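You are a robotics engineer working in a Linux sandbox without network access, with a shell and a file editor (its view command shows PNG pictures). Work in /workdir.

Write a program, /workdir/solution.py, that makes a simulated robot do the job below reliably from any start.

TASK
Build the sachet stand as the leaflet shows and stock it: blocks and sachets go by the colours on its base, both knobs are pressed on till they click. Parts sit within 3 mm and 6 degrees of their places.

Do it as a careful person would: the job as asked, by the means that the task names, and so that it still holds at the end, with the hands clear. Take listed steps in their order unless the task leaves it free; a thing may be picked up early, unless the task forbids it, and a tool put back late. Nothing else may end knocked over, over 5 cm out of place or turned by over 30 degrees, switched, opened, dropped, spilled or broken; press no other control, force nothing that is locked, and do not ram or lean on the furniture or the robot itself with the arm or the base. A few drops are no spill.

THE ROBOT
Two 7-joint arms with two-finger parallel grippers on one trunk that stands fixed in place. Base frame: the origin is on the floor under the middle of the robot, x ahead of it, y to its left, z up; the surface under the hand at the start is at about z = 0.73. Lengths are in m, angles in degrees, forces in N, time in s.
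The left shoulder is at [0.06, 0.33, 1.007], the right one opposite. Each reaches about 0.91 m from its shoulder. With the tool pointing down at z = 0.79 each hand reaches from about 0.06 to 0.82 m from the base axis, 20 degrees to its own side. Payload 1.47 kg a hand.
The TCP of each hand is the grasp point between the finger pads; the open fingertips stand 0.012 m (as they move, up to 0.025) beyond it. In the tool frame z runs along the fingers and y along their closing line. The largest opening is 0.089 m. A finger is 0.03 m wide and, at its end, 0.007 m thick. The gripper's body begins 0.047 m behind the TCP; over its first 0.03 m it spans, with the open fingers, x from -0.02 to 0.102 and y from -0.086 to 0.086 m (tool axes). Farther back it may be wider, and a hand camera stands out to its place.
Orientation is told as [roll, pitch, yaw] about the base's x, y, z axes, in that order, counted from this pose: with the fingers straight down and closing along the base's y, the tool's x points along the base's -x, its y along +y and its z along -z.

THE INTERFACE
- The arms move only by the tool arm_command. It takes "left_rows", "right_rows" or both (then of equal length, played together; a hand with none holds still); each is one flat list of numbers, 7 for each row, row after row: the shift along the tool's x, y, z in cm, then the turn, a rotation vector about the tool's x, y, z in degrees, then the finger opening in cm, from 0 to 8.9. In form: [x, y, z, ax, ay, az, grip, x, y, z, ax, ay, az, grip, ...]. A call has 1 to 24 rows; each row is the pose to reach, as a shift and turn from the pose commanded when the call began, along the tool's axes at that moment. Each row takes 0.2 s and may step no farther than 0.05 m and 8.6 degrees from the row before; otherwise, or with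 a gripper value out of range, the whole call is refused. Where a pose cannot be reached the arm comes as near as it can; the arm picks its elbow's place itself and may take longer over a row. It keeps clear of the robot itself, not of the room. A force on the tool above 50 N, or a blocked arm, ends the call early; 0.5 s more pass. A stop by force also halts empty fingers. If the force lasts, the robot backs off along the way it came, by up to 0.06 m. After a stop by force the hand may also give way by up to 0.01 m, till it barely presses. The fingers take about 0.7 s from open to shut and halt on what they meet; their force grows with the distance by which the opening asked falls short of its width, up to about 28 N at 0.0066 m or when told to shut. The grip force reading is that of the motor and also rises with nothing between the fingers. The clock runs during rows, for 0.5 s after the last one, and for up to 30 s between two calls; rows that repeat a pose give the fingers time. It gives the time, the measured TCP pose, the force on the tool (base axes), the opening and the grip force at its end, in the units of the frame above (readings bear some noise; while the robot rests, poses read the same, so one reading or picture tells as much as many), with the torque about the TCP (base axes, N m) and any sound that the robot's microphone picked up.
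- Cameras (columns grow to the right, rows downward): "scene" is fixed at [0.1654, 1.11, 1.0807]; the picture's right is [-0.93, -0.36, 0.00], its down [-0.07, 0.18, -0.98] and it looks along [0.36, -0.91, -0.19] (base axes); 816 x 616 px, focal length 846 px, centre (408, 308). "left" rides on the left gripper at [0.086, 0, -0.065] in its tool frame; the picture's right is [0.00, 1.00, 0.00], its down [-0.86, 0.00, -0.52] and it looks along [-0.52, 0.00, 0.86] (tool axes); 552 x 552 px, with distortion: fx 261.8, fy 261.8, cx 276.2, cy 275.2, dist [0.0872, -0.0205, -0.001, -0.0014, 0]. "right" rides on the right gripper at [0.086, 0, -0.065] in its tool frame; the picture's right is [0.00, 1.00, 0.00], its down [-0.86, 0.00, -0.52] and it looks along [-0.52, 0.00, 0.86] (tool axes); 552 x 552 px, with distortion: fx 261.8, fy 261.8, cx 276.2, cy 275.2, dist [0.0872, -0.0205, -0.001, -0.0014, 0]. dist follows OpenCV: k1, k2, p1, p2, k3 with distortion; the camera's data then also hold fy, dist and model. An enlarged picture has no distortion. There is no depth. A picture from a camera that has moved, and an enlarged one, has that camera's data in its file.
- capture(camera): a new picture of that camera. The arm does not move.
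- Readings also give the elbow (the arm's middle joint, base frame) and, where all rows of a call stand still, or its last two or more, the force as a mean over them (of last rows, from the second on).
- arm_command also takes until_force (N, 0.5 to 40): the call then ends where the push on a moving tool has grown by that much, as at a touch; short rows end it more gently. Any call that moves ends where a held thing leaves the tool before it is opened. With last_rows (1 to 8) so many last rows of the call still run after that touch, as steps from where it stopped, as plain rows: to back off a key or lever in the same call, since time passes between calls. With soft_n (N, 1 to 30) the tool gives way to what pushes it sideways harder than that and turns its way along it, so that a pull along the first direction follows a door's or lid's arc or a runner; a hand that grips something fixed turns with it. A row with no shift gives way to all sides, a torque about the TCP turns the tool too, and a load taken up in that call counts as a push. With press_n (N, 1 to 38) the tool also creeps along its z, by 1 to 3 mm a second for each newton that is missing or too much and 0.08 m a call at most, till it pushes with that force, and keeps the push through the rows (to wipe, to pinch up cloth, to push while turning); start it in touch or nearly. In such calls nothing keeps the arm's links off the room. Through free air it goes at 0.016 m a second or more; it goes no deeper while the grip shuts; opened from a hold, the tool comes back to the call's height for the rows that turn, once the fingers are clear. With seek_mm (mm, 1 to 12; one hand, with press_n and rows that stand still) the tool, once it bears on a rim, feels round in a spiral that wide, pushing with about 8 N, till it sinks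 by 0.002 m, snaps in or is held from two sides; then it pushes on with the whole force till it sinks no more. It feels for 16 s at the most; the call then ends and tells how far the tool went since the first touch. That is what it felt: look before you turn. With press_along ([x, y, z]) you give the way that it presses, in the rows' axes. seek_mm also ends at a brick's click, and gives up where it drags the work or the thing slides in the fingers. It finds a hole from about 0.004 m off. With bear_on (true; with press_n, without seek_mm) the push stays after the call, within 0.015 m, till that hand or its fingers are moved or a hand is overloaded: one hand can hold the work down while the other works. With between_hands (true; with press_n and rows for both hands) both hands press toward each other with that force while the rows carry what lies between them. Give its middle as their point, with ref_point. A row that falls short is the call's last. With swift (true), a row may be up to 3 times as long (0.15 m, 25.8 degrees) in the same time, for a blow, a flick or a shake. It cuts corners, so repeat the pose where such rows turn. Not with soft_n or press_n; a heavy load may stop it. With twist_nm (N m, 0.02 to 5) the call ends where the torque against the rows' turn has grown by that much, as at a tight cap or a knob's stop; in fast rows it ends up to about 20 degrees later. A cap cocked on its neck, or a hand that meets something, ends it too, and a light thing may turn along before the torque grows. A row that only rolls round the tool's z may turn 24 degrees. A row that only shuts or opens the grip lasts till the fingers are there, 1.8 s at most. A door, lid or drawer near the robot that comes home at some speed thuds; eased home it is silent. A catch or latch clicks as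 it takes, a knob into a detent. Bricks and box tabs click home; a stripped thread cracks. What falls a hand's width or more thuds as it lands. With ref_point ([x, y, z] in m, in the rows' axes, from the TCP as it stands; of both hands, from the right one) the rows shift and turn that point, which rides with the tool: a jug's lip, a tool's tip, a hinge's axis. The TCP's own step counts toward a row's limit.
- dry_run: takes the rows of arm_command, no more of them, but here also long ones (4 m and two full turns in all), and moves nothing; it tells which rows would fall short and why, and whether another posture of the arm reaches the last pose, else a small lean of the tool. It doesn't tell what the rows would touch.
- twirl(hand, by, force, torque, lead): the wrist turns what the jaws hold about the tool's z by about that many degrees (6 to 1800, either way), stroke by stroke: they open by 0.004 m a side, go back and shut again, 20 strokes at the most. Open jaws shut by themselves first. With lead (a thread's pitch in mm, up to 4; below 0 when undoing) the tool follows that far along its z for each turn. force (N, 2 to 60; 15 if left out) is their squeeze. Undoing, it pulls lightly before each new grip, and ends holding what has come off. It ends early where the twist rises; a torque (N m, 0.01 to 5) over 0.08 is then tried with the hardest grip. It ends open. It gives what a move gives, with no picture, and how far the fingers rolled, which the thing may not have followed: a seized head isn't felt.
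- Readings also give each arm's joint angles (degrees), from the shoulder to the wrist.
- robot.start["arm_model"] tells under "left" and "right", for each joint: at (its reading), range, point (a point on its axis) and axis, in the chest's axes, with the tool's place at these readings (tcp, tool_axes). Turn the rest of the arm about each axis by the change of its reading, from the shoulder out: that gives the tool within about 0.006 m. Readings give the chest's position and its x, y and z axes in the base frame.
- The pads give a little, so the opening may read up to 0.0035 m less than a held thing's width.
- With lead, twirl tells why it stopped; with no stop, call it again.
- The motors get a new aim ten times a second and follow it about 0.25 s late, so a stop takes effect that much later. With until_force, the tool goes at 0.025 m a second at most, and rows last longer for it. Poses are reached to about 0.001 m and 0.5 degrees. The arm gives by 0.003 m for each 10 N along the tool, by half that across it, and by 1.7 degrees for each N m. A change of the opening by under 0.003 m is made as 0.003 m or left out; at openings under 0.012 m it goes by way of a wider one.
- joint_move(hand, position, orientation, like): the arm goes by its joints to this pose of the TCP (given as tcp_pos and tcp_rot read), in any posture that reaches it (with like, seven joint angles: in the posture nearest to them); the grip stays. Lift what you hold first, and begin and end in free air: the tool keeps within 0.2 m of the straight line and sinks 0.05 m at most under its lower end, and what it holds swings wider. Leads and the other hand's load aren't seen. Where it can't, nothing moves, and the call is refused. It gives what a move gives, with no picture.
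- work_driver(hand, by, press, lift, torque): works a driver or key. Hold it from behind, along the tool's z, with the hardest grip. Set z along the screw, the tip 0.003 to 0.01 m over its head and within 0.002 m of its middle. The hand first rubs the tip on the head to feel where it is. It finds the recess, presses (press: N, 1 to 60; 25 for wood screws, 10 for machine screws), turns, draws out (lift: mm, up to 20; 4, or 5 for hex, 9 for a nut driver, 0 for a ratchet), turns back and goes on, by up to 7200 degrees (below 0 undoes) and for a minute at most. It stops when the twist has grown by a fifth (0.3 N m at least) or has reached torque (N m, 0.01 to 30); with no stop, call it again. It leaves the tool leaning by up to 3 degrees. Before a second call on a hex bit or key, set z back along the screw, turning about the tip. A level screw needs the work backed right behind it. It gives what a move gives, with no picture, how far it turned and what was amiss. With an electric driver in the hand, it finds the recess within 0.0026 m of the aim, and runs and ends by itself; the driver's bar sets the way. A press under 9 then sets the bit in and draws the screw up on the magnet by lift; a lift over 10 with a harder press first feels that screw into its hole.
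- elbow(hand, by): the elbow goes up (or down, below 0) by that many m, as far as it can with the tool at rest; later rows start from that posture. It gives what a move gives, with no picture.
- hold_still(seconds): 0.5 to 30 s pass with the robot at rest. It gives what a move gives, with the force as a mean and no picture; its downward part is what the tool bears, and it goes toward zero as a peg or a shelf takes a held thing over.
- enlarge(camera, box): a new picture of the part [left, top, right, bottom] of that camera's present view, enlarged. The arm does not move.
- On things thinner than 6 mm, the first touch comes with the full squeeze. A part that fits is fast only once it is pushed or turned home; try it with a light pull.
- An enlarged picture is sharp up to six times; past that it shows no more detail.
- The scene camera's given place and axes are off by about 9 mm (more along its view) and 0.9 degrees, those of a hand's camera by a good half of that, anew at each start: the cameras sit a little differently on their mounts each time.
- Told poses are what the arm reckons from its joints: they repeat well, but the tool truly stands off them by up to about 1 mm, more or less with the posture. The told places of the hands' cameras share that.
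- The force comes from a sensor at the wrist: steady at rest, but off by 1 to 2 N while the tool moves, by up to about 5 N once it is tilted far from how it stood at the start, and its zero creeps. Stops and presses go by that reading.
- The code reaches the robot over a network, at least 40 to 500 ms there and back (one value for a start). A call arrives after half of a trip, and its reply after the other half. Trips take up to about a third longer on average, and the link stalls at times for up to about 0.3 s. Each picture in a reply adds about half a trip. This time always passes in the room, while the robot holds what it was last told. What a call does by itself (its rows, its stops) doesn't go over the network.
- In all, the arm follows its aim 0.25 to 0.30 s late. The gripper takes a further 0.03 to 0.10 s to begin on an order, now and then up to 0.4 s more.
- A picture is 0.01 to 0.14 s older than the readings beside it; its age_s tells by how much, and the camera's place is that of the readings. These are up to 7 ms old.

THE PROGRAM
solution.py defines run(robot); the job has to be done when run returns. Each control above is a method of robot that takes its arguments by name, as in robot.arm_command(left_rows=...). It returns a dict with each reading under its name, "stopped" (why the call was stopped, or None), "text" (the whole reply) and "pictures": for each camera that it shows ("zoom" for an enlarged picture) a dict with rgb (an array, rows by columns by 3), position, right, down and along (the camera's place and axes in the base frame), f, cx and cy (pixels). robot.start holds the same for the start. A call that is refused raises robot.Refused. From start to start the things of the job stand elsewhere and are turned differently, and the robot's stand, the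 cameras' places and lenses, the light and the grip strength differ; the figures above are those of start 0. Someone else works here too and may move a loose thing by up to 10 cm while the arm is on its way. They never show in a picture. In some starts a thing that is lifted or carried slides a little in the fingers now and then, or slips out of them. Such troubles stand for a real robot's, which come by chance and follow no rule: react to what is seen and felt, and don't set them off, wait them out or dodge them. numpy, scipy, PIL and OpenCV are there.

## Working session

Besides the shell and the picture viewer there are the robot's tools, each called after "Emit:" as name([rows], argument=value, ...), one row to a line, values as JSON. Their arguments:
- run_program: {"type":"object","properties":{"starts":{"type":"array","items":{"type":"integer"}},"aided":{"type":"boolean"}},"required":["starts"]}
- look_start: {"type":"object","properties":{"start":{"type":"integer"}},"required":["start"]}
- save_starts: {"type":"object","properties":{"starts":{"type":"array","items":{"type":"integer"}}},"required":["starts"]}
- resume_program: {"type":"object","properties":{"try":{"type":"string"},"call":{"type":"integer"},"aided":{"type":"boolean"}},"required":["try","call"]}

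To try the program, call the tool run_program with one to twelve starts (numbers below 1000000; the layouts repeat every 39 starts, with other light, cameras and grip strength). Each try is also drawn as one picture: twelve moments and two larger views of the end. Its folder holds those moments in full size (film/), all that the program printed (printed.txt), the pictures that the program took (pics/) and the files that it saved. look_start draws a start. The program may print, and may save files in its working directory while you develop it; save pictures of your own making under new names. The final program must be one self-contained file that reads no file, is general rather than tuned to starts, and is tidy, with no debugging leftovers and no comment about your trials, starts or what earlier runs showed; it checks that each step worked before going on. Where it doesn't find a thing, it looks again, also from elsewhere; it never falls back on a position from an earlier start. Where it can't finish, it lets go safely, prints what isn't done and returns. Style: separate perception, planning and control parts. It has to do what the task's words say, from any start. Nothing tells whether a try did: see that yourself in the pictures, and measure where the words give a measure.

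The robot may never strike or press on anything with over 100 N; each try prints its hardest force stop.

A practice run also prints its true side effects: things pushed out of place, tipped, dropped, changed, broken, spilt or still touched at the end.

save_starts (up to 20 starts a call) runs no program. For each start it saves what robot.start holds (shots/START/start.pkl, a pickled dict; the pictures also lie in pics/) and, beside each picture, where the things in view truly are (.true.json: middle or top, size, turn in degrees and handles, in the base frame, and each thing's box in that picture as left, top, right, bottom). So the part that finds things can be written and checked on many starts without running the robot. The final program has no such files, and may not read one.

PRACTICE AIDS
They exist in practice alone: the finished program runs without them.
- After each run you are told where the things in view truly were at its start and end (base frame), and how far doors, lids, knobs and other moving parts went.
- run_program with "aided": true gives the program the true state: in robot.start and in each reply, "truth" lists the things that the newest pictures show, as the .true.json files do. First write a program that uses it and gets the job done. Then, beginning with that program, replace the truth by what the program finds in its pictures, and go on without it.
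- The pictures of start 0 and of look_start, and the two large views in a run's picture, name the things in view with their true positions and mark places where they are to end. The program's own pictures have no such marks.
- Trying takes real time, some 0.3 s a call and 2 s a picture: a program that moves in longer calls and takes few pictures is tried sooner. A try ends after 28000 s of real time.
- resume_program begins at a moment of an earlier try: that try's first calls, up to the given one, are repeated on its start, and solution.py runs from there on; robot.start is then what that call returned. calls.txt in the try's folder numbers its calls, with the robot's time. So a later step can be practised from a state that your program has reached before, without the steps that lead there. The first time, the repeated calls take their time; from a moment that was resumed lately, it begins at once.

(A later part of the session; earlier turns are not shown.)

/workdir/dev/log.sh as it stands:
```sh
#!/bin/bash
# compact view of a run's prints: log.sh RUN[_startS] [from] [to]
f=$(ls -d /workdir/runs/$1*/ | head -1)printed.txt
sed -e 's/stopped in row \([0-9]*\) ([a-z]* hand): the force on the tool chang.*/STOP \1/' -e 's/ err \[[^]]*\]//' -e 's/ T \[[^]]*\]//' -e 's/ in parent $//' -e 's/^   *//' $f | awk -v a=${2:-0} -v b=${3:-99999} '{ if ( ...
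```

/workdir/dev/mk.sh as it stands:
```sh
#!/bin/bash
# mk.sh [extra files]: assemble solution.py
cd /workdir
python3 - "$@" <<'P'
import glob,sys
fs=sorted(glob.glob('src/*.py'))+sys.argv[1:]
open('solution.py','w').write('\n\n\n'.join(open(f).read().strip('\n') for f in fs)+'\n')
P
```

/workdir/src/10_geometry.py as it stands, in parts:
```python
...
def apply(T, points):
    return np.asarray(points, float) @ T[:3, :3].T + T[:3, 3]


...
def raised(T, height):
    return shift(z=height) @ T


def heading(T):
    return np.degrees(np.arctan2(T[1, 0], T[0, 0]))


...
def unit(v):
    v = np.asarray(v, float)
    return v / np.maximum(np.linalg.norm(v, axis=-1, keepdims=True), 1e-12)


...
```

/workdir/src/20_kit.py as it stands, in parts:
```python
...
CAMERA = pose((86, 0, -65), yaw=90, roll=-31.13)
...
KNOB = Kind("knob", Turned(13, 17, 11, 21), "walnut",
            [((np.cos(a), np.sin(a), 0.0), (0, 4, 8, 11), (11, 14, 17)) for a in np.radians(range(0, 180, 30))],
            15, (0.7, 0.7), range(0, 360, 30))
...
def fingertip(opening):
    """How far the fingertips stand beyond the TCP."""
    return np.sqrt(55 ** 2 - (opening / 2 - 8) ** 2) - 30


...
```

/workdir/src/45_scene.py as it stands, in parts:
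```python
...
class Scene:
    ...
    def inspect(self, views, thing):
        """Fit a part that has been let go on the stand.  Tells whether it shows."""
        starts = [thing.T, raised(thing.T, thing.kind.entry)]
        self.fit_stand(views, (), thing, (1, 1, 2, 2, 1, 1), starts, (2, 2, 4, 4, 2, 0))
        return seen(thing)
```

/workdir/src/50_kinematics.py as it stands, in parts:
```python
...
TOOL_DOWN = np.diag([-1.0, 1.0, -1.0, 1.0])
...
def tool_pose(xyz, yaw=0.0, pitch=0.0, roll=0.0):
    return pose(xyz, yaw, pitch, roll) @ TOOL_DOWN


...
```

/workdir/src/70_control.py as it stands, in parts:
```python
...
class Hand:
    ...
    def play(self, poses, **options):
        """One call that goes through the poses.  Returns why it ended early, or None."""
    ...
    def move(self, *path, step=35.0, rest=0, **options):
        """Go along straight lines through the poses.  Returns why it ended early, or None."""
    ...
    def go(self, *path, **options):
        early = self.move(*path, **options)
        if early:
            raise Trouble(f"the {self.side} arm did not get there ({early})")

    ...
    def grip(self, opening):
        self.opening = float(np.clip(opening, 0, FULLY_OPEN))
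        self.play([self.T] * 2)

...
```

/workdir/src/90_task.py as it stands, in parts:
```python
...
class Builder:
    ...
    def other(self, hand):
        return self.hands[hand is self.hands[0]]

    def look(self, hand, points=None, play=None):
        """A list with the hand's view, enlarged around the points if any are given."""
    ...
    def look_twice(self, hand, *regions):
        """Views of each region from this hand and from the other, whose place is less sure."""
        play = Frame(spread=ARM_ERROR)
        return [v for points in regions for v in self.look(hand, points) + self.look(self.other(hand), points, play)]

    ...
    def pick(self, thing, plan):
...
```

```bash
cd /workdir; cat dev/rp.py dev/tools.py dev/t12.py dev/t9.py; ls runs; du -sh runs shots; df -h . | tail -1
```

```text
"""replay tools: from rp import *; sc,views,a,k=fitcase('011_start0',84)"""
from tools import *
exec(compile(open('/workdir/dev/dbg.py').read(),'dbg','exec'),globals())
P=_p; load_=_load
def rundir(r):
    r=str(r); return (glob.glob(f'/workdir/runs/{r}') or glob.glob(f'/workdir/runs/{int(r):03d}_*'))[0]
def fitcase(run,n,which=0):
    d=rundir(run); f=sorted(glob.glob(f'{d}/fits/fit_{n:03d}_*.pkl'))[which]
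    sc,views,a,k=_load(f); _views(views,d); return sc,views,a,k,f.split('_')[-1][:-4]
def report(sc): return ' '.join('%s:%d/%.2f' % (str(b).replace(' ', '_'), b.seen, b.support) for b in sc.things if b.sought and b.seen)
if __name__=='__main__':
    ims=[]
    for n in sys.argv[2:]:
        sc,views,a,k,name=fitcase(sys.argv[1],int(n)); r=getattr(sc,name)(views,*a,**k); print(name,r,report(sc))
        ims+=[overlay(v,sc.bodies,gain=1.3) for v in views]
    sheet(ims,min(3,len(ims)) if len(ims)!=4 else 2)
import glob,pickle,sys,os,json,time
def load(upto='99'):
    src=''.join(open(f).read()+'\n\n' for f in sorted(glob.glob('/workdir/src/*.py')) if os.path.basename(f)[:2]<=upto)
    return src
exec(compile(load(os.environ.get('UPTO','99')),'src','exec'),globals())
np.set_printoptions(suppress=True,linewidth=200,precision=2)
def overlay(view,bodies,scale=1,gain=1.0):
    im=cv2.resize(np.clip(view.rgb*gain,0,255).astype(np.uint8),None,fx=scale,fy=scale,interpolation=cv2.INTER_CUBIC)
    for t in trace_all([view],bodies,1.0):
        w,tr=t.match(t.offsets()[0],0.3)
        for p,k in zip(t.origin,tr):
            q=((p+.5)*scale-.5)
            cv2.circle(im,(int(q[0]*8),int(q[1]*8)),7,(0,255,255) if k>0.2 else (255,0,255),-1,cv2.LINE_AA,3)
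    return im
def sheet(ims,cols,path='tmp/m.png',scale=1):
    ims=[cv2.resize(i,None,fx=scale,fy=scale,interpolation=cv2.INTER_AREA) if scale!=1 else i for i in ims]
    h=max(i.shape[0] for i in ims);w=max(i.shape[1] for i in ims);r=(len(ims)+cols-1)//cols
    M=np.zeros((h*r,w*cols,3),np.uint8)
    for k,i in enumerate(ims): M[k//cols*h:k//cols*h+i.shape[0],k%cols*w:k%cols*w+i.shape[1]]=i
    cv2.imwrite(path,M[...,::-1])
def fit_dims(make,dims,free,views,T,others=(),widths=(0.8,0.5,0.3,0.2,0.2),spread=(5,5,0.01,0.01,0.01,5)):
    """fit named dimensions of a shape together with its pose; cameras fixed"""
    dims=dict(dims); body=Body(make(**dims),T,spread)
    for width in widths:
        for it in range(2):
            body.shape=make(**dims); rows=[];rhs=[]
            for t in trace_all(views,[body,*others],3*width,body):
                o,bb,bc=t.offsets(); ways,trust=t.match(o,width)
                eye=apply(inv(body.T),t.view.T[:3,3])
                P0=body.shape.outline(eye)[0]
                from scipy.spatial import cKDTree
                idx=cKDTree(P0).query(t.points)[1]; cols=[]
                for k in free:
                    P1=make(**{**dims,k:dims[k]+1e-4}).outline(eye)[0]
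                    if len(P1)!=len(P0): P1=2*P0-make(**{**dims,k:dims[k]-1e-4}).outline(eye)[0]
                    cols.append((((P1-P0)[idx]/1e-4)*bb[:,:3]).sum(1))
                w=np.sqrt(trust)/t.width(width)/2
                rows.append(np.c_[bb,np.array(cols).T.reshape(t.count,-1)]*w[:,None]); rhs.append(ways*w)
            A=np.vstack(rows);b=np.concatenate(rhs); st=np.r_[1/np.array(spread,float)**2,np.full(len(free),.3)]
            C=np.linalg.inv(A.T@A+np.diag(st)); g=A.T@b; g[:6]-=st[:6]*untwist(inv(body.prior)@body.T); x=C@g
            body.T=body.T@twist(x[:6])
            for k,d in zip(free,x[6:]): dims[k]+=d
    body.shape=make(**dims)
    print('pose',body.T[:3,3],heading(body.T).round(2),'lean',lean(body.T).round(2),' '.join(f'{k}={dims[k]:.2f}±{s:.2f}' for k,s in zip(free,np.sqrt(np.diag(C))[6:])))
    return dims,body
MOUNT0={'left':Frame(twist([1.89,-0.31,7.52,0.36,-0.22,-0.09])),'right':Frame(twist([-3.42,1.37,-2,-0.31,0.01,0.19]))}
def getlog(run):
    log=pickle.load(open(glob.glob(f'/workdir/runs/{run:03d}_*/log.pkl')[0],'rb')); return log
def rect(view,O,U,V,ur,vr,S,gamma=.75,tick=10):
    """rectify: image right = U, image up = V"""
    u,v=np.meshgrid(np.arange(ur[0]*S,ur[1]*S)/S,np.arange(vr[1]*S,vr[0]*S,-1)/S)
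    X=np.array(O,float)+u[...,None]*np.array(U,float)+v[...,None]*np.array(V,float)
    im=cv2.remap(view.rgb,view.project(X).astype(np.float32),None,cv2.INTER_CUBIC); im=(255*(im/255.)**gamma).astype(np.uint8)
    g=im.copy()
    for k in range(int(np.ceil(ur[0]/tick))*tick,int(ur[1]),tick):
        x=int((k-ur[0])*S); g[:,x]=(0,255,255); cv2.putText(im,str(k),(x+2,12),0,.38,(255,0,0));cv2.putText(g,str(k),(x+2,12),0,.38,(255,0,0))
    for k in range(int(np.ceil(vr[0]/tick))*tick+tick,int(vr[1]),tick):
        y=int((vr[1]-k)*S); g[y]=(0,255,255); cv2.putText(im,str(k),(0,y-2),0,.38,(255,0,0));cv2.putText(g,str(k),(0,y-2),0,.38,(255,0,0))
    return cv2.addWeighted(im,.7,g,.3,0)
from rp import *
run=sys.argv[1]
for f in sorted(glob.glob(rundir(run)+'/fits/*_measure.pkl')):
    n=int(f.split('fit_')[1].split('_')[0])
    if len(sys.argv)>2 and not int(sys.argv[2])<=n<=int(sys.argv[3]): continue
    sc,views,a,k,name=fitcase(run,n); t=time.time()
    r=sc.measure(views,*a); print('  ',n,r,report(sc),P(a[0].parent.T),round(time.time()-t,1))
from tools import *
class H:
    def __init__(s,d,side): s.side=side; s.arm=Arm(d['arm_model'][side],shift(0,0,1007))
def layout(s):
    th=json.load(open(f'shots/{s}/pics/000_scene.true.json'))['things']
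    P=lambda t:pose((1000*t['centre'][0],1000*t['centre'][1],730),t['yaw'])
    g=lambda n:[P(t) for t in th if n in t['name']]
    sx,sy=g('sign')[0][:2,3]
    base=Thing(BASE,g('base')[0]); pr=Thing(PLATE_RACK,shift(sx,sy+57,730)); sr=Thing(SACHET_RACK,shift(sx,sy-469,730))
    things=[base,pr,sr,Thing(BAR,g('bar')[0])]+[Thing(k,T,pr) for k,T in PLATE_SLOTS]+[Thing(SACHET,T,sr,c) for T,c in zip(SACHET_SLOTS,['red','blue','green']*2)]
    things+=[Thing(BLOCK,T,None,c) for T,c in zip(g('block'),['green','red','blue'])]
    K={0:[(698,126),(716,37)],1:[(820,32),(750,-126)],2:[(792,-8),(850,-238)],5:[(872,-22),(892,-204)],8:[(684,84),(662,2)],10:[(800,140),(834,-62)],13:[(808,100),(826,186)]}
    things+=[Thing(KNOB,shift(x,y,730)) for x,y in K[s]] if s in K else [Thing(KNOB,base.T@shift(x,y)) for x,y in ((-70,130),(60,170))]
    return base,things
if __name__=='__main__':
  for s in map(int,sys.argv[1:]):
    d=pickle.load(open(f'shots/{s}/start.pkl','rb')); hands=[H(d,'left'),H(d,'right')]
    base,things=layout(s); cols=['green','red','blue']
    jobs=[(BLOCK,c,pose((x,0,11),90)) for c,x in zip(cols,POCKETS)]+[(SACHET,c,pose((x+o,0,15),90)) for c,x in zip(cols,POCKETS) for o in(-13.5,13.5)]
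    jobs+=[(BOARD,None,pose((x,0,6),90)) for x in(-105,105)]+[(RAIL,None,shift(0,y,16)) for y in(42,-42)]+[(BAR,None,shift(0,0,141))]+[(KNOB,None,shift(x,0,153)) for x in(-105,105)]+[(SIGN,None,shift(0,0,146))]
    out=[];t0=time.time()
    for kind,c,seat in jobs:
        th=[t for t in things if t.kind is kind and t.colour==c and t.parent is not base][0]
        room=Room([t for t in things if t is not th]); W=th.world
        src=[(W,0)]+([(W@shift(z=26)@pose(roll=r)@shift(z=-26),2) for r in(-3,3)] if kind is SACHET else [])
        lift={SACHET:36}.get(kind,20)
        p=plan_transfer(hands,room,kind,src,lift,[base.T@seat@pose(yaw=y) for y in kind.turns])
        if p is None: out.append(kind.name+':NONE')
        else:
            a=p.hand.arm; G=p.grasp.T; A=raised(p.source,lift)@G
            r=route(a,room,[(gripper_shape(p.grasp.width),np.eye(4)),(kind.shape,inv(G))],A,a.easy_posture(A,5),a.pulled_in(raised(p.seat,kind.entry+HOVER)@G,8))
            out.append('%s:%s%d/%.0f@%d%s[%.1f]%s'%(kind.name[-5:],p.hand.side[0],round(180-lean(G)),p.grasp.bite,G[0,3],'d%d'%p.drop if p.drop else '',p.cost,'' if r else 'NOROUTE'))
        th.attach(base,base.T@seat)
    print(s,round(time.time()-t0),' '.join(out))
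003_start0
004_start0
005_start0
006_start0
007_start0
008_start0
009_start0
010_start1
010_start10
010_start13
010_start2
010_start5
010_start8
011_start0
012_start0
013_start0
466M	runs
184M	shots
/dev/vda        252G  2.1G   80G   3% /
```

```bash
cd /workdir; ls runs/013_start0 | head -30; ls runs/013_start0/film; dev/log.sh 013 300 500 | head -90
```

```text
calls.txt
film
film.png
fits
pics
printed.txt
solution.py
state_219.pkl
state_239.pkl
state_260.pkl
state_286.pkl
state_307.pkl
state_330.pkl
state_360.pkl
state_399.pkl
00_121s.png
01_146s.png
02_166s.png
03_198s.png
04_231s.png
05_259s.png
06_306s.png
07_343s.png
08_404s.png
09_474s.png
10_530s.png
11_607s.png
fit_302_measure 1.0s base:582/0.80 end_board:362/0.88 end_board:233/0.94 side_rail:818/0.98 True
miss (-0.4 0.0 54.1 | -0.0 0.4 -0.1) hold (0.3 -0.0 -0.0 | -0.0 -0.4 -0.1) base (587.2 39.8 729.8 | -0.0 -0.0 97.4)
#303 432s l [541.1  67.1 805.9] F [-0.2, 0.1, 0.0] w 0.006  
fit_307_inspect 0.2s base:281/0.65 side_rail:328/0.97 True
at (546.0 34.5 745.0 | -0.4 -0.6 97.6) in parent (0.6 41.7 14.1 | -0.7 -0.1 0.1)
fitted: side rail
== #307 435s side rail left tilt 0 bite 9 at -32 open 24/13 drop 3 cost 4.3 (0.9s)
fit_311_locate 0.1s rack_of_boards:107/0.91 sign:150/0.97 side_rail:188/1.00 True
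at (594.6 348.5 734.6 | -0.5 -0.1 0.1) in parent (-0.2 57.2 5.0 | -0.5 0.0 -0.1)
fit_313_locate 0.1s rack_of_boards:96/1.00 sign:41/1.00 side_rail:183/0.99 True
at (594.8 348.2 734.6 | -1.1 -0.1 0.1) in parent (-0.3 57.3 5.0 | -1.0 -0.0 0.1)
#314 446s l [561.  347.7 790.5] F [-0.5, 0.3, 0.3] w 0.024  
#316 449s l [560.8 347.7 811. ] F [-0.5, 0.2, -0.2] w 0.006  
fit_319_measure 0.4s base:116/0.91 end_board:237/0.90 end_board:24/0.92 side_rail:286/0.97 True
miss (1.7 0.8 75.9 | 1.2 0.4 0.3) hold (1.0 0.3 -1.1 | 1.3 -0.3 -0.1) base (586.9 39.3 730.1 | -0.0 0.0 97.5)
#320 457s l [624.4  78.1 855.9] F [-0.6, 0.0, 0.0] w 0.006  
fit_325_measure 0.8s base:219/0.72 end_board:500/0.92 end_board:154/0.84 side_rail:449/0.99 True
miss (-0.4 -0.2 54.1 | 0.1 0.3 -0.2) hold (0.8 0.3 -0.8 | 1.1 -0.3 -0.1) base (587.0 39.5 730.1 | -0.1 0.0 97.4)
#326 463s l [624.1  78.  805.9] F [-0.9, -0.2, -0.2] w 0.006  
fit_330_inspect 0.2s base:217/0.75 side_rail:198/0.91 True
at (628.8 44.8 746.4 | 0.2 -0.2 97.6) in parent (0.3 -42.3 16.3 | -0.0 -0.2 0.0)
fitted: side rail
== #330 466s top bar left tilt 0 bite 8 at 0 open 48/42 drop 0 cost 1.3 (0.1s)
fit_332_locate 0.1s top_bar:401/0.81 True
at (459.0 63.1 729.9 | -0.0 -0.0 98.1)
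fit_334_locate 0.1s top_bar:383/0.91 True
at (459.0 63.3 730.0 | 0.0 -0.0 98.1)
#335 474s l [458.8  62.5 759.5] F [-0.7, 0.2, 0.1] w 0.048  
#337 476s l [457.9  61.8 779. ] F [-0.7, 0.2, -0.5] w 0.03  
fit_340_measure 0.5s base:75/0.99 end_board:201/0.76 end_board:150/0.86 top_bar:478/0.95 True
miss (-1.3 -0.9 51.9 | -0.5 -0.5 -0.0) hold (0.2 -0.0 0.6 | 0.2 -0.5 0.0) base (586.9 39.4 729.6 | -0.0 0.0 97.6)
#341 482s l [587.2  39.2 930.5] F [-0.8, -0.2, -0.1] w 0.03  
fit_347_measure 1.3s base:154/0.97 end_board:425/0.65 end_board:198/0.86 top_bar:1166/0.95 True
miss (-0.4 1.9 32.1 | -0.2 -0.4 0.1) hold (2.2 0.0 0.4 | 0.4 -0.6 -0.0) base (589.2 37.8 729.1 | -0.0 -0.0 97.5)
#348 486s l [589.2  39.9 927.1] F [-0.8, 0.0, 0.8] w 0.03 STOP 9
fit_355_measure 1.2s base:277/0.88 end_board:443/0.86 end_board:215/0.89 top_bar:1151/0.97 True
miss (1.5 -2.8 28.3 | -0.2 0.0 0.3) hold (0.2 0.0 0.6 | 0.5 -0.4 0.0) base (586.8 39.0 730.1 | -0.1 -0.1 97.4)
#356 494s l [586.9  37.9 900.3] F [-1.4, 0.2, 3.5] w 0.03  
fit_360_inspect 0.3s base:117/0.75 top_bar:624/0.98 True
at (587.4 39.0 871.0 | 0.1 0.1 97.6) in parent (-0.6 1.6 141.5 | 0.2 -0.0 0.0)
fitted: top bar
== #360 497s knob left tilt 10 bite 14 at 3 open 44/38 drop 0 cost 3.3 (1.8s)
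fit_362_locate 0.0s knob:96/0.85 True
at (698.3 126.7 730.0 | 0.0 0.0 4.7)
fit_364_locate 0.0s knob:96/0.89 True
at (697.8 126.6 730.0 | 0.0 0.0 3.8)
#365 507s l [700.7 123.9 762. ] F [-0.8, 0.0, 0.3] w 0.0452  
#367 510s l [700.8 123.8 781.5] F [-0.7, 0.0, 0.0] w 0.0256  
fit_370_measure 0.3s end_board:72/0.62 knob:99/0.79 True
miss (-1.1 2.1 39.0 | 0.5 0.8 -0.0) hold (0.1 -0.2 0.6 | -0.1 -0.9 0.0) base (587.6 38.7 730.2 | -0.0 -0.0 97.5)
#371 516s l [604.1 -69.7 934.1] F [-0.7, 0.0, 0.0] w 0.0256  
fit_375_measure 0.6s base:65/0.92 end_board:227/0.88 knob:172/0.85 True
miss (2.9 -1.1 19.9 | -0.8 -1.4 -0.0) hold (1.1 -0.2 -0.5 | -0.2 0.5 -0.0) base (586.6 39.8 729.9 | -0.0 -0.0 97.5)
#376 521s l [602.7 -68.1 916.2] F [-1.0, 0.4, 0.8] w 0.0256 STOP 17
fit_381_measure 0.5s base:55/0.96 end_board:228/0.88 knob:174/0.84 True
miss (0.2 0.1 19.1 | 0.1 0.3 -0.0) hold (1.1 -0.2 -0.6 | -0.4 0.5 -0.0) base (586.7 39.8 729.9 | -0.0 -0.0 97.5)
#382 528s l [601.8 -68.7 916.2] F [-0.7, 0.0, 0.8] w 0.0256 STOP 17
fit_387_measure 0.5s base:54/0.96 end_board:228/0.88 knob:174/0.82 True
miss (0.2 0.5 19.0 | 0.1 0.4 -0.0) hold (1.1 -0.2 -0.4 | -0.5 0.4 -0.1) base (586.6 39.8 730.0 | -0.0 -0.0 97.5)
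#388 535s l [603.  -68.7 916.5] F [-1.1, -0.1, 0.8] w 0.0256 STOP 17
fit_393_measure 0.5s base:62/0.94 end_board:230/0.87 knob:176/0.87 True
miss (-0.3 0.5 18.6 | 0.2 -0.0 0.0) hold (0.8 -0.3 -0.3 | -0.5 0.2 -0.1) base (586.7 39.9 730.2 | -0.0 -0.0 97.6)
#394 542s l [601.8 -68.8 916.4] F [-0.5, -0.3, 0.8] w 0.0256 STOP 17
#395 546s l [603.2 -71.8 915.4] F [-2.5, -0.3, 15.6] w 0.0256  
fit_399_inspect 0.1s knob:125/0.88 True
at (601.4 -64.2 885.0 | -0.3 0.5 -172.3) in parent (-105.1 -0.8 155.0 | -0.1 -0.4 90.1)
fitted: knob
== #399 549s knob left tilt 15 bite 14 at 2 open 44/38 drop 0 cost 3.6 (0.5s)
fit_401_locate 0.0s knob:95/0.84 True
at (718.1 35.1 730.0 | 0.0 -0.0 2.7)
fit_403_locate 0.0s knob:96/0.83 True
at (718.0 34.9 730.0 | 0.0 0.0 3.5)
#404 557s l [719.7  32.6 762.5] F [-0.2, 0.2, 0.2] w 0.0436  
#406 560s l [719.6  32.6 782.6] F [-0.9, 0.2, -0.3] w 0.0256  
fit_409_measure 0.2s end_board:50/0.88 knob:68/0.88 True
miss (-2.2 2.1 39.6 | 0.4 0.1 -0.0) hold (-0.5 -0.1 0.1 | 0.1 -0.4 0.0) base (588.0 39.9 729.9 | 0.0 0.0 97.4)
#410 566s l [576.8 143.2 933.8] F [-0.8, 0.2, 0.4] w 0.0256  
fit_414_measure 0.4s base:8/1.00 end_board:117/0.97 knob:137/0.92 True
miss (-0.1 -0.2 18.6 | 0.0 0.2 -0.0) hold (-0.5 -0.2 0.2 | 0.2 -0.4 0.1) base (588.5 39.6 729.9 | 0.0 0.0 97.5)
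#415 570s l [576.1 143.1 920.6] F [-1.1, 0.0, 1.2] w 0.0256 STOP 12
fit_420_measure 0.4s base:8/1.00 end_board:121/0.98 knob:138/0.94 True
miss (-1.3 1.1 19.5 | 6.6 10.3 -0.6) hold (3.6 0.1 1.5 | 0.8 -12.4 0.3) base (588.7 39.8 729.9 | 0.0 0.0 97.5)
#421 576s l [572.9 142.5 926.7] F [-0.9, 0.0, 0.5] w 0.0252 STOP 12
fit_426_measure 0.4s base:11/1.00 end_board:131/0.93 knob:136/0.98 True
miss (-1.1 1.5 19.7 | 2.4 3.1 -0.1) hold (4.8 0.2 2.1 | 1.2 -16.6 0.4) base (588.8 40.0 730.0 | 0.0 0.0 97.5)
#427 580s l [572.  142.9 928. ] F [-0.9, 0.0, 0.4] w 0.0252 STOP 8
fit_432_measure 0.3s base:14/1.00 end_board:133/0.98 knob:136/0.98 True
miss (0.5 0.0 19.8 | 0.0 -0.3 0.0) hold (4.9 0.3 2.1 | 1.4 -16.6 0.4) base (588.9 39.9 729.9 | -0.0 0.0 97.6)
#433 586s l [571.1 142.2 927.1] F [-0.9, 0.3, 0.3] w 0.0252 STOP 10
fit_438_measure 0.4s base:12/1.00 end_board:131/0.98 knob:144/0.94 True
```

View /workdir/start0/pics/000_scene.png

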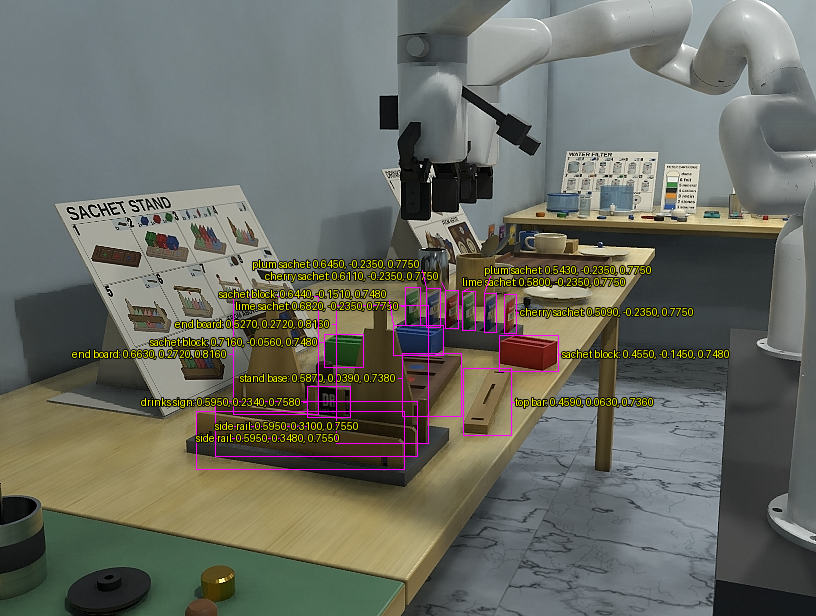

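```bash
cd /workdir; cat > tmp/x1.py <<'E'
RESUME='/workdir/runs/013_start0/state_399.pkl'
def _x(self):
    hand=self.hands[0]; obs=self.hands[1]
    knob=[s.thing for s in self.steps if s.kind is KNOB][0]
    obs.grip(88.8)
    hand.go(raised(hand.T,20))
    hand.grip(0)
    top=apply(knob.world,(0,0,21))
    T=tool_pose(top+(0,0,fingertip(0)+6),heading(hand.T@TOOL_DOWN))
    hand.go(raised(T,15),T,step=15,rest=1)
    hand.move(raised(T,-12),step=1,until_force=4)
    print(hand.readings['text'])
    for n in (10,15,20,26,34):
        hand.play([hand.T]*8,press_n=n)
        print('PRESS',n,hand.readings['text'])
    hand.go(raised(hand.T,40),step=10,rest=1)
    self.scene.inspect(self.look_twice(hand, knob.corners), knob)
    hand.grip(60)
    self.scene.inspect(self.look_twice(hand, knob.corners), knob)
    self.look(obs)
Builder.build=_x
E
dev/mk.sh dev/dbg.py tmp/x1.py; sed -n 395,402p runs/013_start0/calls.txt
```

```text
395 545.6 s arm_command
396 547.7 s arm_command
397 549.2 s arm_command
398 549.3 s enlarge
399 549.5 s enlarge
400 553.4 s arm_command
401 553.5 s enlarge
402 555.0 s arm_command
```

Emit:
resume_program(try="013_start0", call=399)

```text
start 0: the program ran to its end; ended at 573 s after 17 calls; force stops 0; side effects: none; picture: runs/014_start0/film.png
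truly, at the start (base frame, m): stand base middle [0.587, 0.039, 0.738], turned -83.0 degrees; end board middle [0.527, 0.272, 0.816], turned 0.0 degrees; side rail middle [0.595, 0.348, 0.755], turned 0.0 degrees; end board middle [0.663, 0.272, 0.816], turned 0.0 degrees; side rail middle [0.595, 0.31, 0.755], turned 0.0 degrees; top bar middle [0.459, 0.063, 0.736], turned -82.0 degrees; drinks sign middle [0.595, 0.234, 0.758], turned 0.0 degrees; sachet block middle [0.716, -0.056, 0.748], turned 6.0 degrees; lime sachet middle [0.58, -0.235, 0.775], turned -90.0 degrees; lime sachet middle [0.682, -0.235, 0.775], turned -90.0 degrees; sachet block middle [0.455, -0.145, 0.748], turned -12.0 degrees; cherry sachet middle [0.509, -0.235, 0.775], turned -90.0 degrees; cherry sachet middle [0.611, -0.235, 0.775], turned -90.0 degrees; sachet block middle [0.644, -0.151, 0.748], turned -3.0 degrees; plum sachet middle [0.543, -0.235, 0.775], turned -90.0 degrees; plum sachet middle [0.645, -0.235, 0.775], turned -90.0 degrees
truly, at the end (base frame, m): stand base middle [0.587, 0.039, 0.738], turned -82.0 degrees; end board middle [0.601, -0.065, 0.817], turned 8.0 degrees; side rail middle [0.628, 0.044, 0.766], turned -82.0 degrees; end board middle [0.573, 0.143, 0.817], turned 8.0 degrees; side rail middle [0.546, 0.033, 0.766], turned -82.0 degrees; top bar middle [0.587, 0.038, 0.877], turned -82.0 degrees; drinks sign middle [0.595, 0.234, 0.758], turned 0.0 degrees; sachet block middle [0.579, 0.105, 0.759], turned 8.0 degrees; lime sachet middle [0.58, 0.093, 0.786], turned -172.0 degrees; lime sachet middle [0.577, 0.117, 0.786], turned -173.0 degrees; sachet block middle [0.587, 0.039, 0.759], turned 8.0 degrees; cherry sachet middle [0.59, 0.027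, 0.786], turned -172.0 degrees; cherry sachet middle [0.585, 0.051, 0.786], turned -172.0 degrees; sachet block middle [0.596, -0.027, 0.759], turned 7.0 degrees; plum sachet middle [0.598, -0.041, 0.786], turned -173.0 degrees; plum sachet middle [0.594, -0.013, 0.786], turned -173.0 degrees
.1, 0.0]
right_mean force: [-0.56, -0.08, -0.01]
right_wrist_torque: [0.04, -0.09, -0.03]
right_grip_width: 0.0888
right_grasp_force: 0.1
right_joint angles: [4.2, -44.2, 7.4, 151.0, 29.1, 53.1, 126.8]
right_elbow: [-0.1069, -0.336, 1.2529]
left joints allow a turn about the tool's z of: [170.0, -200.0]
chest position: [-0.0005, 0.0, 1.0068]
chest axes: [[1.0, 0.0, 0.0005], [0.0, 1.0, 0.0], [-0.0005, 0.0, 1.0]]
heard: snap
PRESS 26 time: 566.6
left_tcp_pos: [0.6018, -0.0699, 0.9308]
left_tcp_rot: [-0.2, 1.3, 127.3]
left_wrist_force: [-5.7, -0.3, 25.9]
left_mean force: [-5.56, -0.32, 24.67]
left_wrist_torque: [0.04, 0.03, -0.02]
left_grip_width: 0.0
left_grasp_force: 22.1
left_joint angles: [28.4, 44.7, 14.2, 59.6, -10.1, 75.5, -11.8]
left_elbow: [0.267, 0.2039, 1.1799]
right_tcp_pos: [0.3875, -0.1975, 1.0336]
right_tcp_rot: [-0.3, -28.9, 50.2]
right_wrist_force: [-0.5, 0.0, 0.0]
right_mean force: [-0.56, -0.07, -0.01]
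right_wrist_torque: [0.03, -0.08, -0.03]
right_grip_width: 0.0888
right_grasp_force: 0.1
right_joint angles: [4.2, -44.2, 7.4, 151.0, 29.1, 53.1, 126.8]
right_elbow: [-0.1069, -0.336, 1.2529]
left joints allow a turn about the tool's z of: [170.0, -200.0]
chest position: [-0.0007, -0.0001, 1.0072]
chest axes: [[1.0, 0.0, 0.0006], [0.0, 1.0, -0.0001], [-0.0006, 0.0001, 1.0]]
PRESS 34 time: 568.8
left_tcp_pos: [0.602, -0.0713, 0.9309]
left_tcp_rot: [-0.3, 1.9, 127.2]
left_wrist_force: [-6.3, -0.8, 34.1]
left_mean force: [-6.3, -0.63, 32.37]
left_wrist_torque: [0.04, 0.08, -0.03]
left_grip_width: 0.0
left_grasp_force: 21.7
left_joint angles: [28.3, 44.4, 14.3, 60.3, -10.1, 74.6, -11.7]
left_elbow: [0.2659, 0.204, 1.1811]
right_tcp_pos: [0.3873, -0.1974, 1.0336]
right_tcp_rot: [-0.3, -28.9, 50.2]
right_wrist_force: [-0.6, -0.1, 0.0]
right_mean force: [-0.56, -0.08, -0.01]
right_wrist_torque: [0.04, -0.08, -0.03]
right_grip_width: 0.0888
right_grasp_force: 0.1
right_joint angles: [4.2, -44.2, 7.4, 151.0, 29.1, 53.1, 126.8]
right_elbow: [-0.1069, -0.336, 1.2529]
left joints allow a turn about the tool's z of: [170.0, -200.0]
chest position: [-0.0009, 0.0, 1.0072]
chest axes: [[1.0, 0.0, 0.0008], [0.0, 1.0, -0.0001], [-0.0008, 0.0001, 1.0]]
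   fit_412_inspect 0.1s knob:117/0.97 True
      at (601.7 -65.2 884.0 | -0.3 -0.7 -172.3) in parent (-106.3 -1.1 153.9 | 0.5 0.2 90.1)
   fit_415_inspect 0.3s knob:106/0.91 True
      at (601.8 -65.1 884.0 | 0.2 -0.5 -172.4) in parent (-106.6 -1.4 154.0 | 0.2 0.3 90.1)
END calls 416 sim 572.4 real 20 waiting 19
```

```bash
cd /workdir; grep -E "PRESS|left_tcp_pos|left_tcp_rot|left_mean|heard|#|stopped" runs/014_start0/printed.txt | cut -c1-200; ls runs/014_start0/pics
```

```text
   #404 558s l [601.3 -65.1 932.5] F [-0.8, -0.2, 0.7] T [0.03, -0.1, -0.04] w 0.0 stopped in row 11 (left hand): the force on the tool changed 
left_tcp_pos: [0.6013, -0.0651, 0.9325]
left_tcp_rot: [-0.1, -0.2, 127.4]
stopped in row 11 (left hand): the force on the tool changed by as much as was asked; the commanded pose now lies on the row's line, as far along as the tool got
PRESS 10 time: 559.9
left_tcp_pos: [0.6017, -0.0664, 0.9321]
left_tcp_rot: [-0.1, 0.4, 127.4]
left_mean force: [-1.95, -0.23, 8.23]
PRESS 15 time: 562.1
left_tcp_pos: [0.602, -0.0671, 0.9317]
left_tcp_rot: [-0.2, 0.7, 127.3]
left_mean force: [-2.46, -0.39, 13.93]
   #407 564s l [601.7 -68.3 931. ] F [-4.5, -0.4, 19.7] T [0.05, -0.02, -0.03] w 0.0  {'heard': 'snap'}
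PRESS 20 time: 564.4
left_tcp_pos: [0.6017, -0.0683, 0.931]
left_tcp_rot: [-0.2, 0.9, 127.3]
left_mean force: [-4.04, -0.4, 18.73]
heard: snap
PRESS 26 time: 566.6
left_tcp_pos: [0.6018, -0.0699, 0.9308]
left_tcp_rot: [-0.2, 1.3, 127.3]
left_mean force: [-5.56, -0.32, 24.67]
PRESS 34 time: 568.8
left_tcp_pos: [0.602, -0.0713, 0.9309]
left_tcp_rot: [-0.3, 1.9, 127.2]
left_mean force: [-6.3, -0.63, 32.37]
445_zoom.json
445_zoom.png
458_zoom.json
458_zoom.png
459_zoom.json
459_zoom.png
461_zoom.json
461_zoom.png
462_zoom.json
462_zoom.png
463_right.json
463_right.png
```

View /workdir/runs/014_start0/film.png

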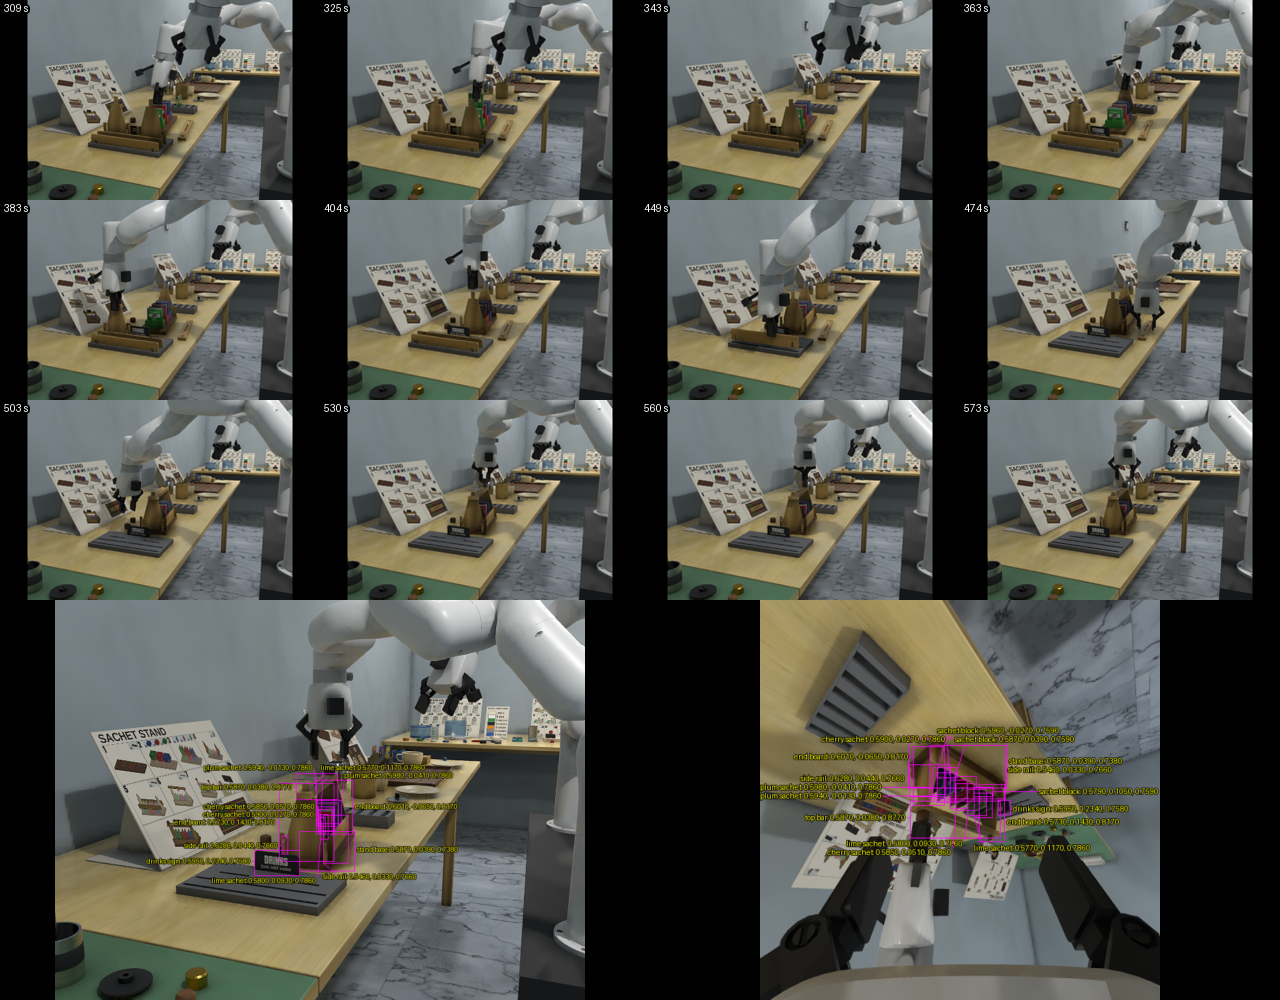

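```bash
cd /workdir; python3 - <<'E'
import cv2,numpy as np
d='runs/014_start0/pics/'
ims=[cv2.imread(d+f) for f in ('461_zoom.png','462_zoom.png','463_right.png')]
print([i.shape for i in ims])
ims=[cv2.resize(i,(552,552)) for i in ims]
cv2.imwrite('tmp/m.png',np.hstack(ims))
E
```

```text
[(552, 552, 3), (552, 552, 3), (552, 552, 3)]
```

View /workdir/tmp/m.png

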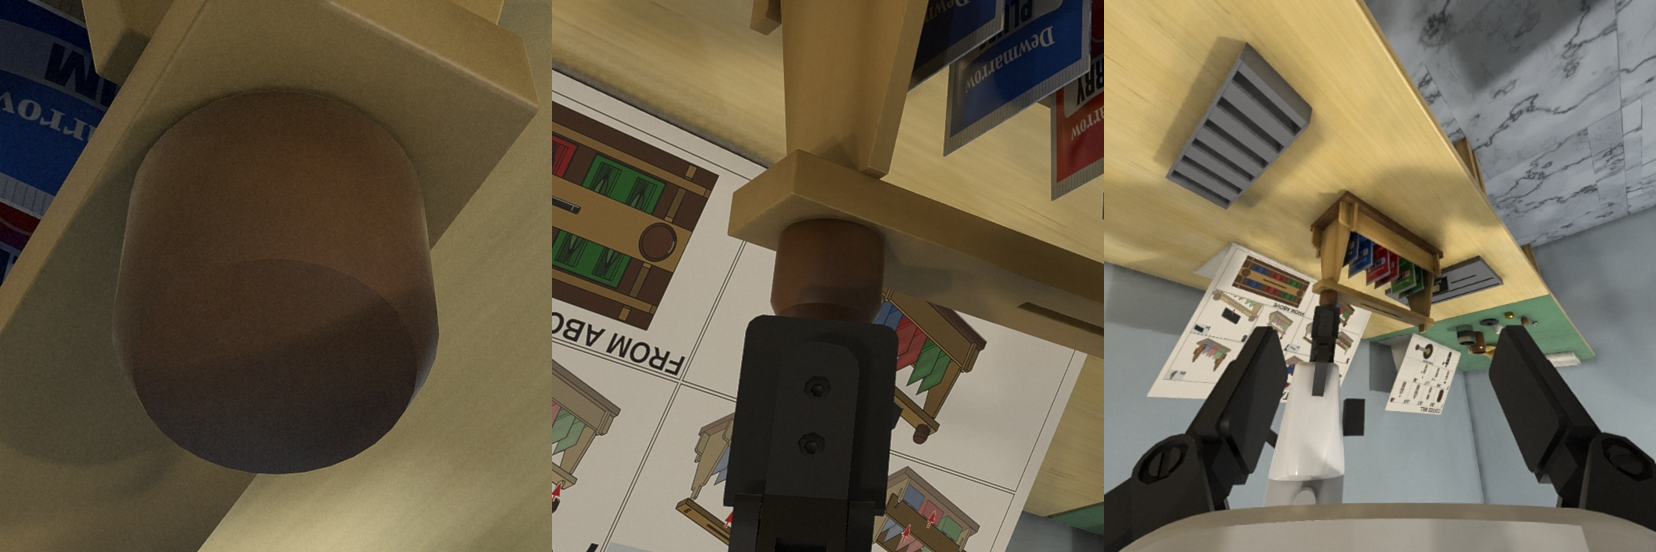

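```bash
cd /workdir; cat > tmp/x1.py <<'E'
RESUME='/workdir/runs/013_start0/state_399.pkl'
def _x(self):
    step=[s for s in self.steps if s.kind is KNOB][1]
    thing,plan=self.plan(step); self.pick(thing,plan)
    hand=plan.hand; obs=self.other(hand)
    obs.grip(88.8)
    hand.go(raised(hand.T,230))
    eye=(obs.T@CAMERA)[:3,3]
    T=hand.T.copy(); T[:3,3]=(600,40,1080)
    hand.go(T)
    for k in range(2):
        d=unit(eye-hand.T[:3,3]); z=hand.T[:3,2]; ax=np.cross(z,d); ang=np.degrees(np.arccos(z@d))
        G=hand.T.copy(); G[:3,:3]=Rotation.from_rotvec(unit(ax)*ang*0.6,degrees=True).as_matrix()@G[:3,:3]
        print(hand.move(G,rest=1))
        self.look(obs,thing.corners)
    self.look(obs)
Builder.build=_x
E
dev/mk.sh dev/dbg.py tmp/x1.py
```

```text
(no output)
```

Emit:
resume_program(try="013_start0", call=399)

```text
start 0: the program ran to its end; ended at 570 s after 15 calls; force stops 0; side effects: st knob1 is still touched; picture: runs/015_start0/film.png
truly, at the start (base frame, m): stand base middle [0.587, 0.039, 0.738], turned -83.0 degrees; end board middle [0.527, 0.272, 0.816], turned 0.0 degrees; side rail middle [0.595, 0.348, 0.755], turned 0.0 degrees; end board middle [0.663, 0.272, 0.816], turned 0.0 degrees; side rail middle [0.595, 0.31, 0.755], turned 0.0 degrees; top bar middle [0.459, 0.063, 0.736], turned -82.0 degrees; drinks sign middle [0.595, 0.234, 0.758], turned 0.0 degrees; sachet block middle [0.716, -0.056, 0.748], turned 6.0 degrees; lime sachet middle [0.58, -0.235, 0.775], turned -90.0 degrees; lime sachet middle [0.682, -0.235, 0.775], turned -90.0 degrees; sachet block middle [0.455, -0.145, 0.748], turned -12.0 degrees; cherry sachet middle [0.509, -0.235, 0.775], turned -90.0 degrees; cherry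 sachet middle [0.611, -0.235, 0.775], turned -90.0 degrees; sachet block middle [0.644, -0.151, 0.748], turned -3.0 degrees; plum sachet middle [0.543, -0.235, 0.775], turned -90.0 degrees; plum sachet middle [0.645, -0.235, 0.775], turned -90.0 degrees
truly, at the end (base frame, m): stand base middle [0.587, 0.039, 0.738], turned -82.0 degrees; end board middle [0.601, -0.065, 0.817], turned 8.0 degrees; side rail middle [0.628, 0.044, 0.766], turned -82.0 degrees; end board middle [0.573, 0.143, 0.817], turned 7.0 degrees; side rail middle [0.545, 0.033, 0.766], turned -82.0 degrees; top bar middle [0.587, 0.039, 0.877], turned -82.0 degrees; drinks sign middle [0.595, 0.234, 0.758], turned 0.0 degrees; sachet block middle [0.579, 0.105, 0.759], turned 8.0 degrees; lime sachet middle [0.58, 0.093, 0.786], turned -172.0 degrees; lime sachet middle [0.577, 0.117, 0.786], turned -173.0 degrees; sachet block middle [0.587, 0.039, 0.759], turned 8.0 degrees; cherry sachet middle [0.589, 0.027, 0.786], turned -172.0 degrees; cherry sachet middle [0.585, 0.051, 0.786], turned -172.0 degrees; sachet block middle [0.596, -0.027, 0.759], turned 7.0 degrees; plum sachet middle [0.598, -0.041, 0.786], turned -173.0 degrees; plum sachet middle [0.594, -0.013, 0.786], turned -173.0 degrees
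== #399 0s knob left tilt 15 bite 14 at 2 open 44/38 drop 0 cost 3.6 (0.9s)
   fit_401_locate 0.0s knob:95/0.85 True
      at (718.2 35.0 730.0 | 0.0 -0.0 3.5) in parent 
   fit_403_locate 0.0s knob:95/0.81 True
      at (718.0 35.2 730.0 | 0.0 0.0 4.2) in parent 
   #404 558s l [719.8  33.6 762. ] F [-0.7, 0.3, 0.2] T [-0.04, -0.08, -0.04] w 0.0436  
   #406 560s l [720.2  34.  782.3] F [-0.4, 0.4, 0.1] T [-0.05, -0.05, -0.05] w 0.0256  
None
None
END calls 414 sim 569.9 real 13 waiting 12
```

```bash
cd /workdir; cat > dev/pics.py <<'E'
"""pics.py RUN n... : sheet of the pictures taken at those calls (negative: from the end)"""
import cv2,numpy as np,sys,glob,os
d=(glob.glob(f'/workdir/runs/{sys.argv[1]}') or glob.glob(f'/workdir/runs/{int(sys.argv[1]):03d}_*'))[0]
calls=[int(l.split()[0]) for l in open(d+'/calls.txt') if l.split()[-1] in('enlarge','capture')]
fs=sorted((f for f in os.listdir(d+'/pics') if f.endswith('png')),key=lambda f:int(f.split('_')[0]))
m=dict(zip(calls[::-1],fs[::-1]))
ims=[cv2.resize(cv2.imread(d+'/pics/'+(fs[int(a)] if int(a)<0 else m[int(a)])),(552,552)) for a in sys.argv[2:]]
c=min(3,len(ims)); ims+=[0*ims[0]]*(-len(ims)%c)
cv2.imwrite('/workdir/tmp/m.png',np.vstack([np.hstack(ims[k:k+c]) for k in range(0,len(ims),c)]))
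E
python3 dev/pics.py 15 -3 -2 -1
```

```text
(no output)
```

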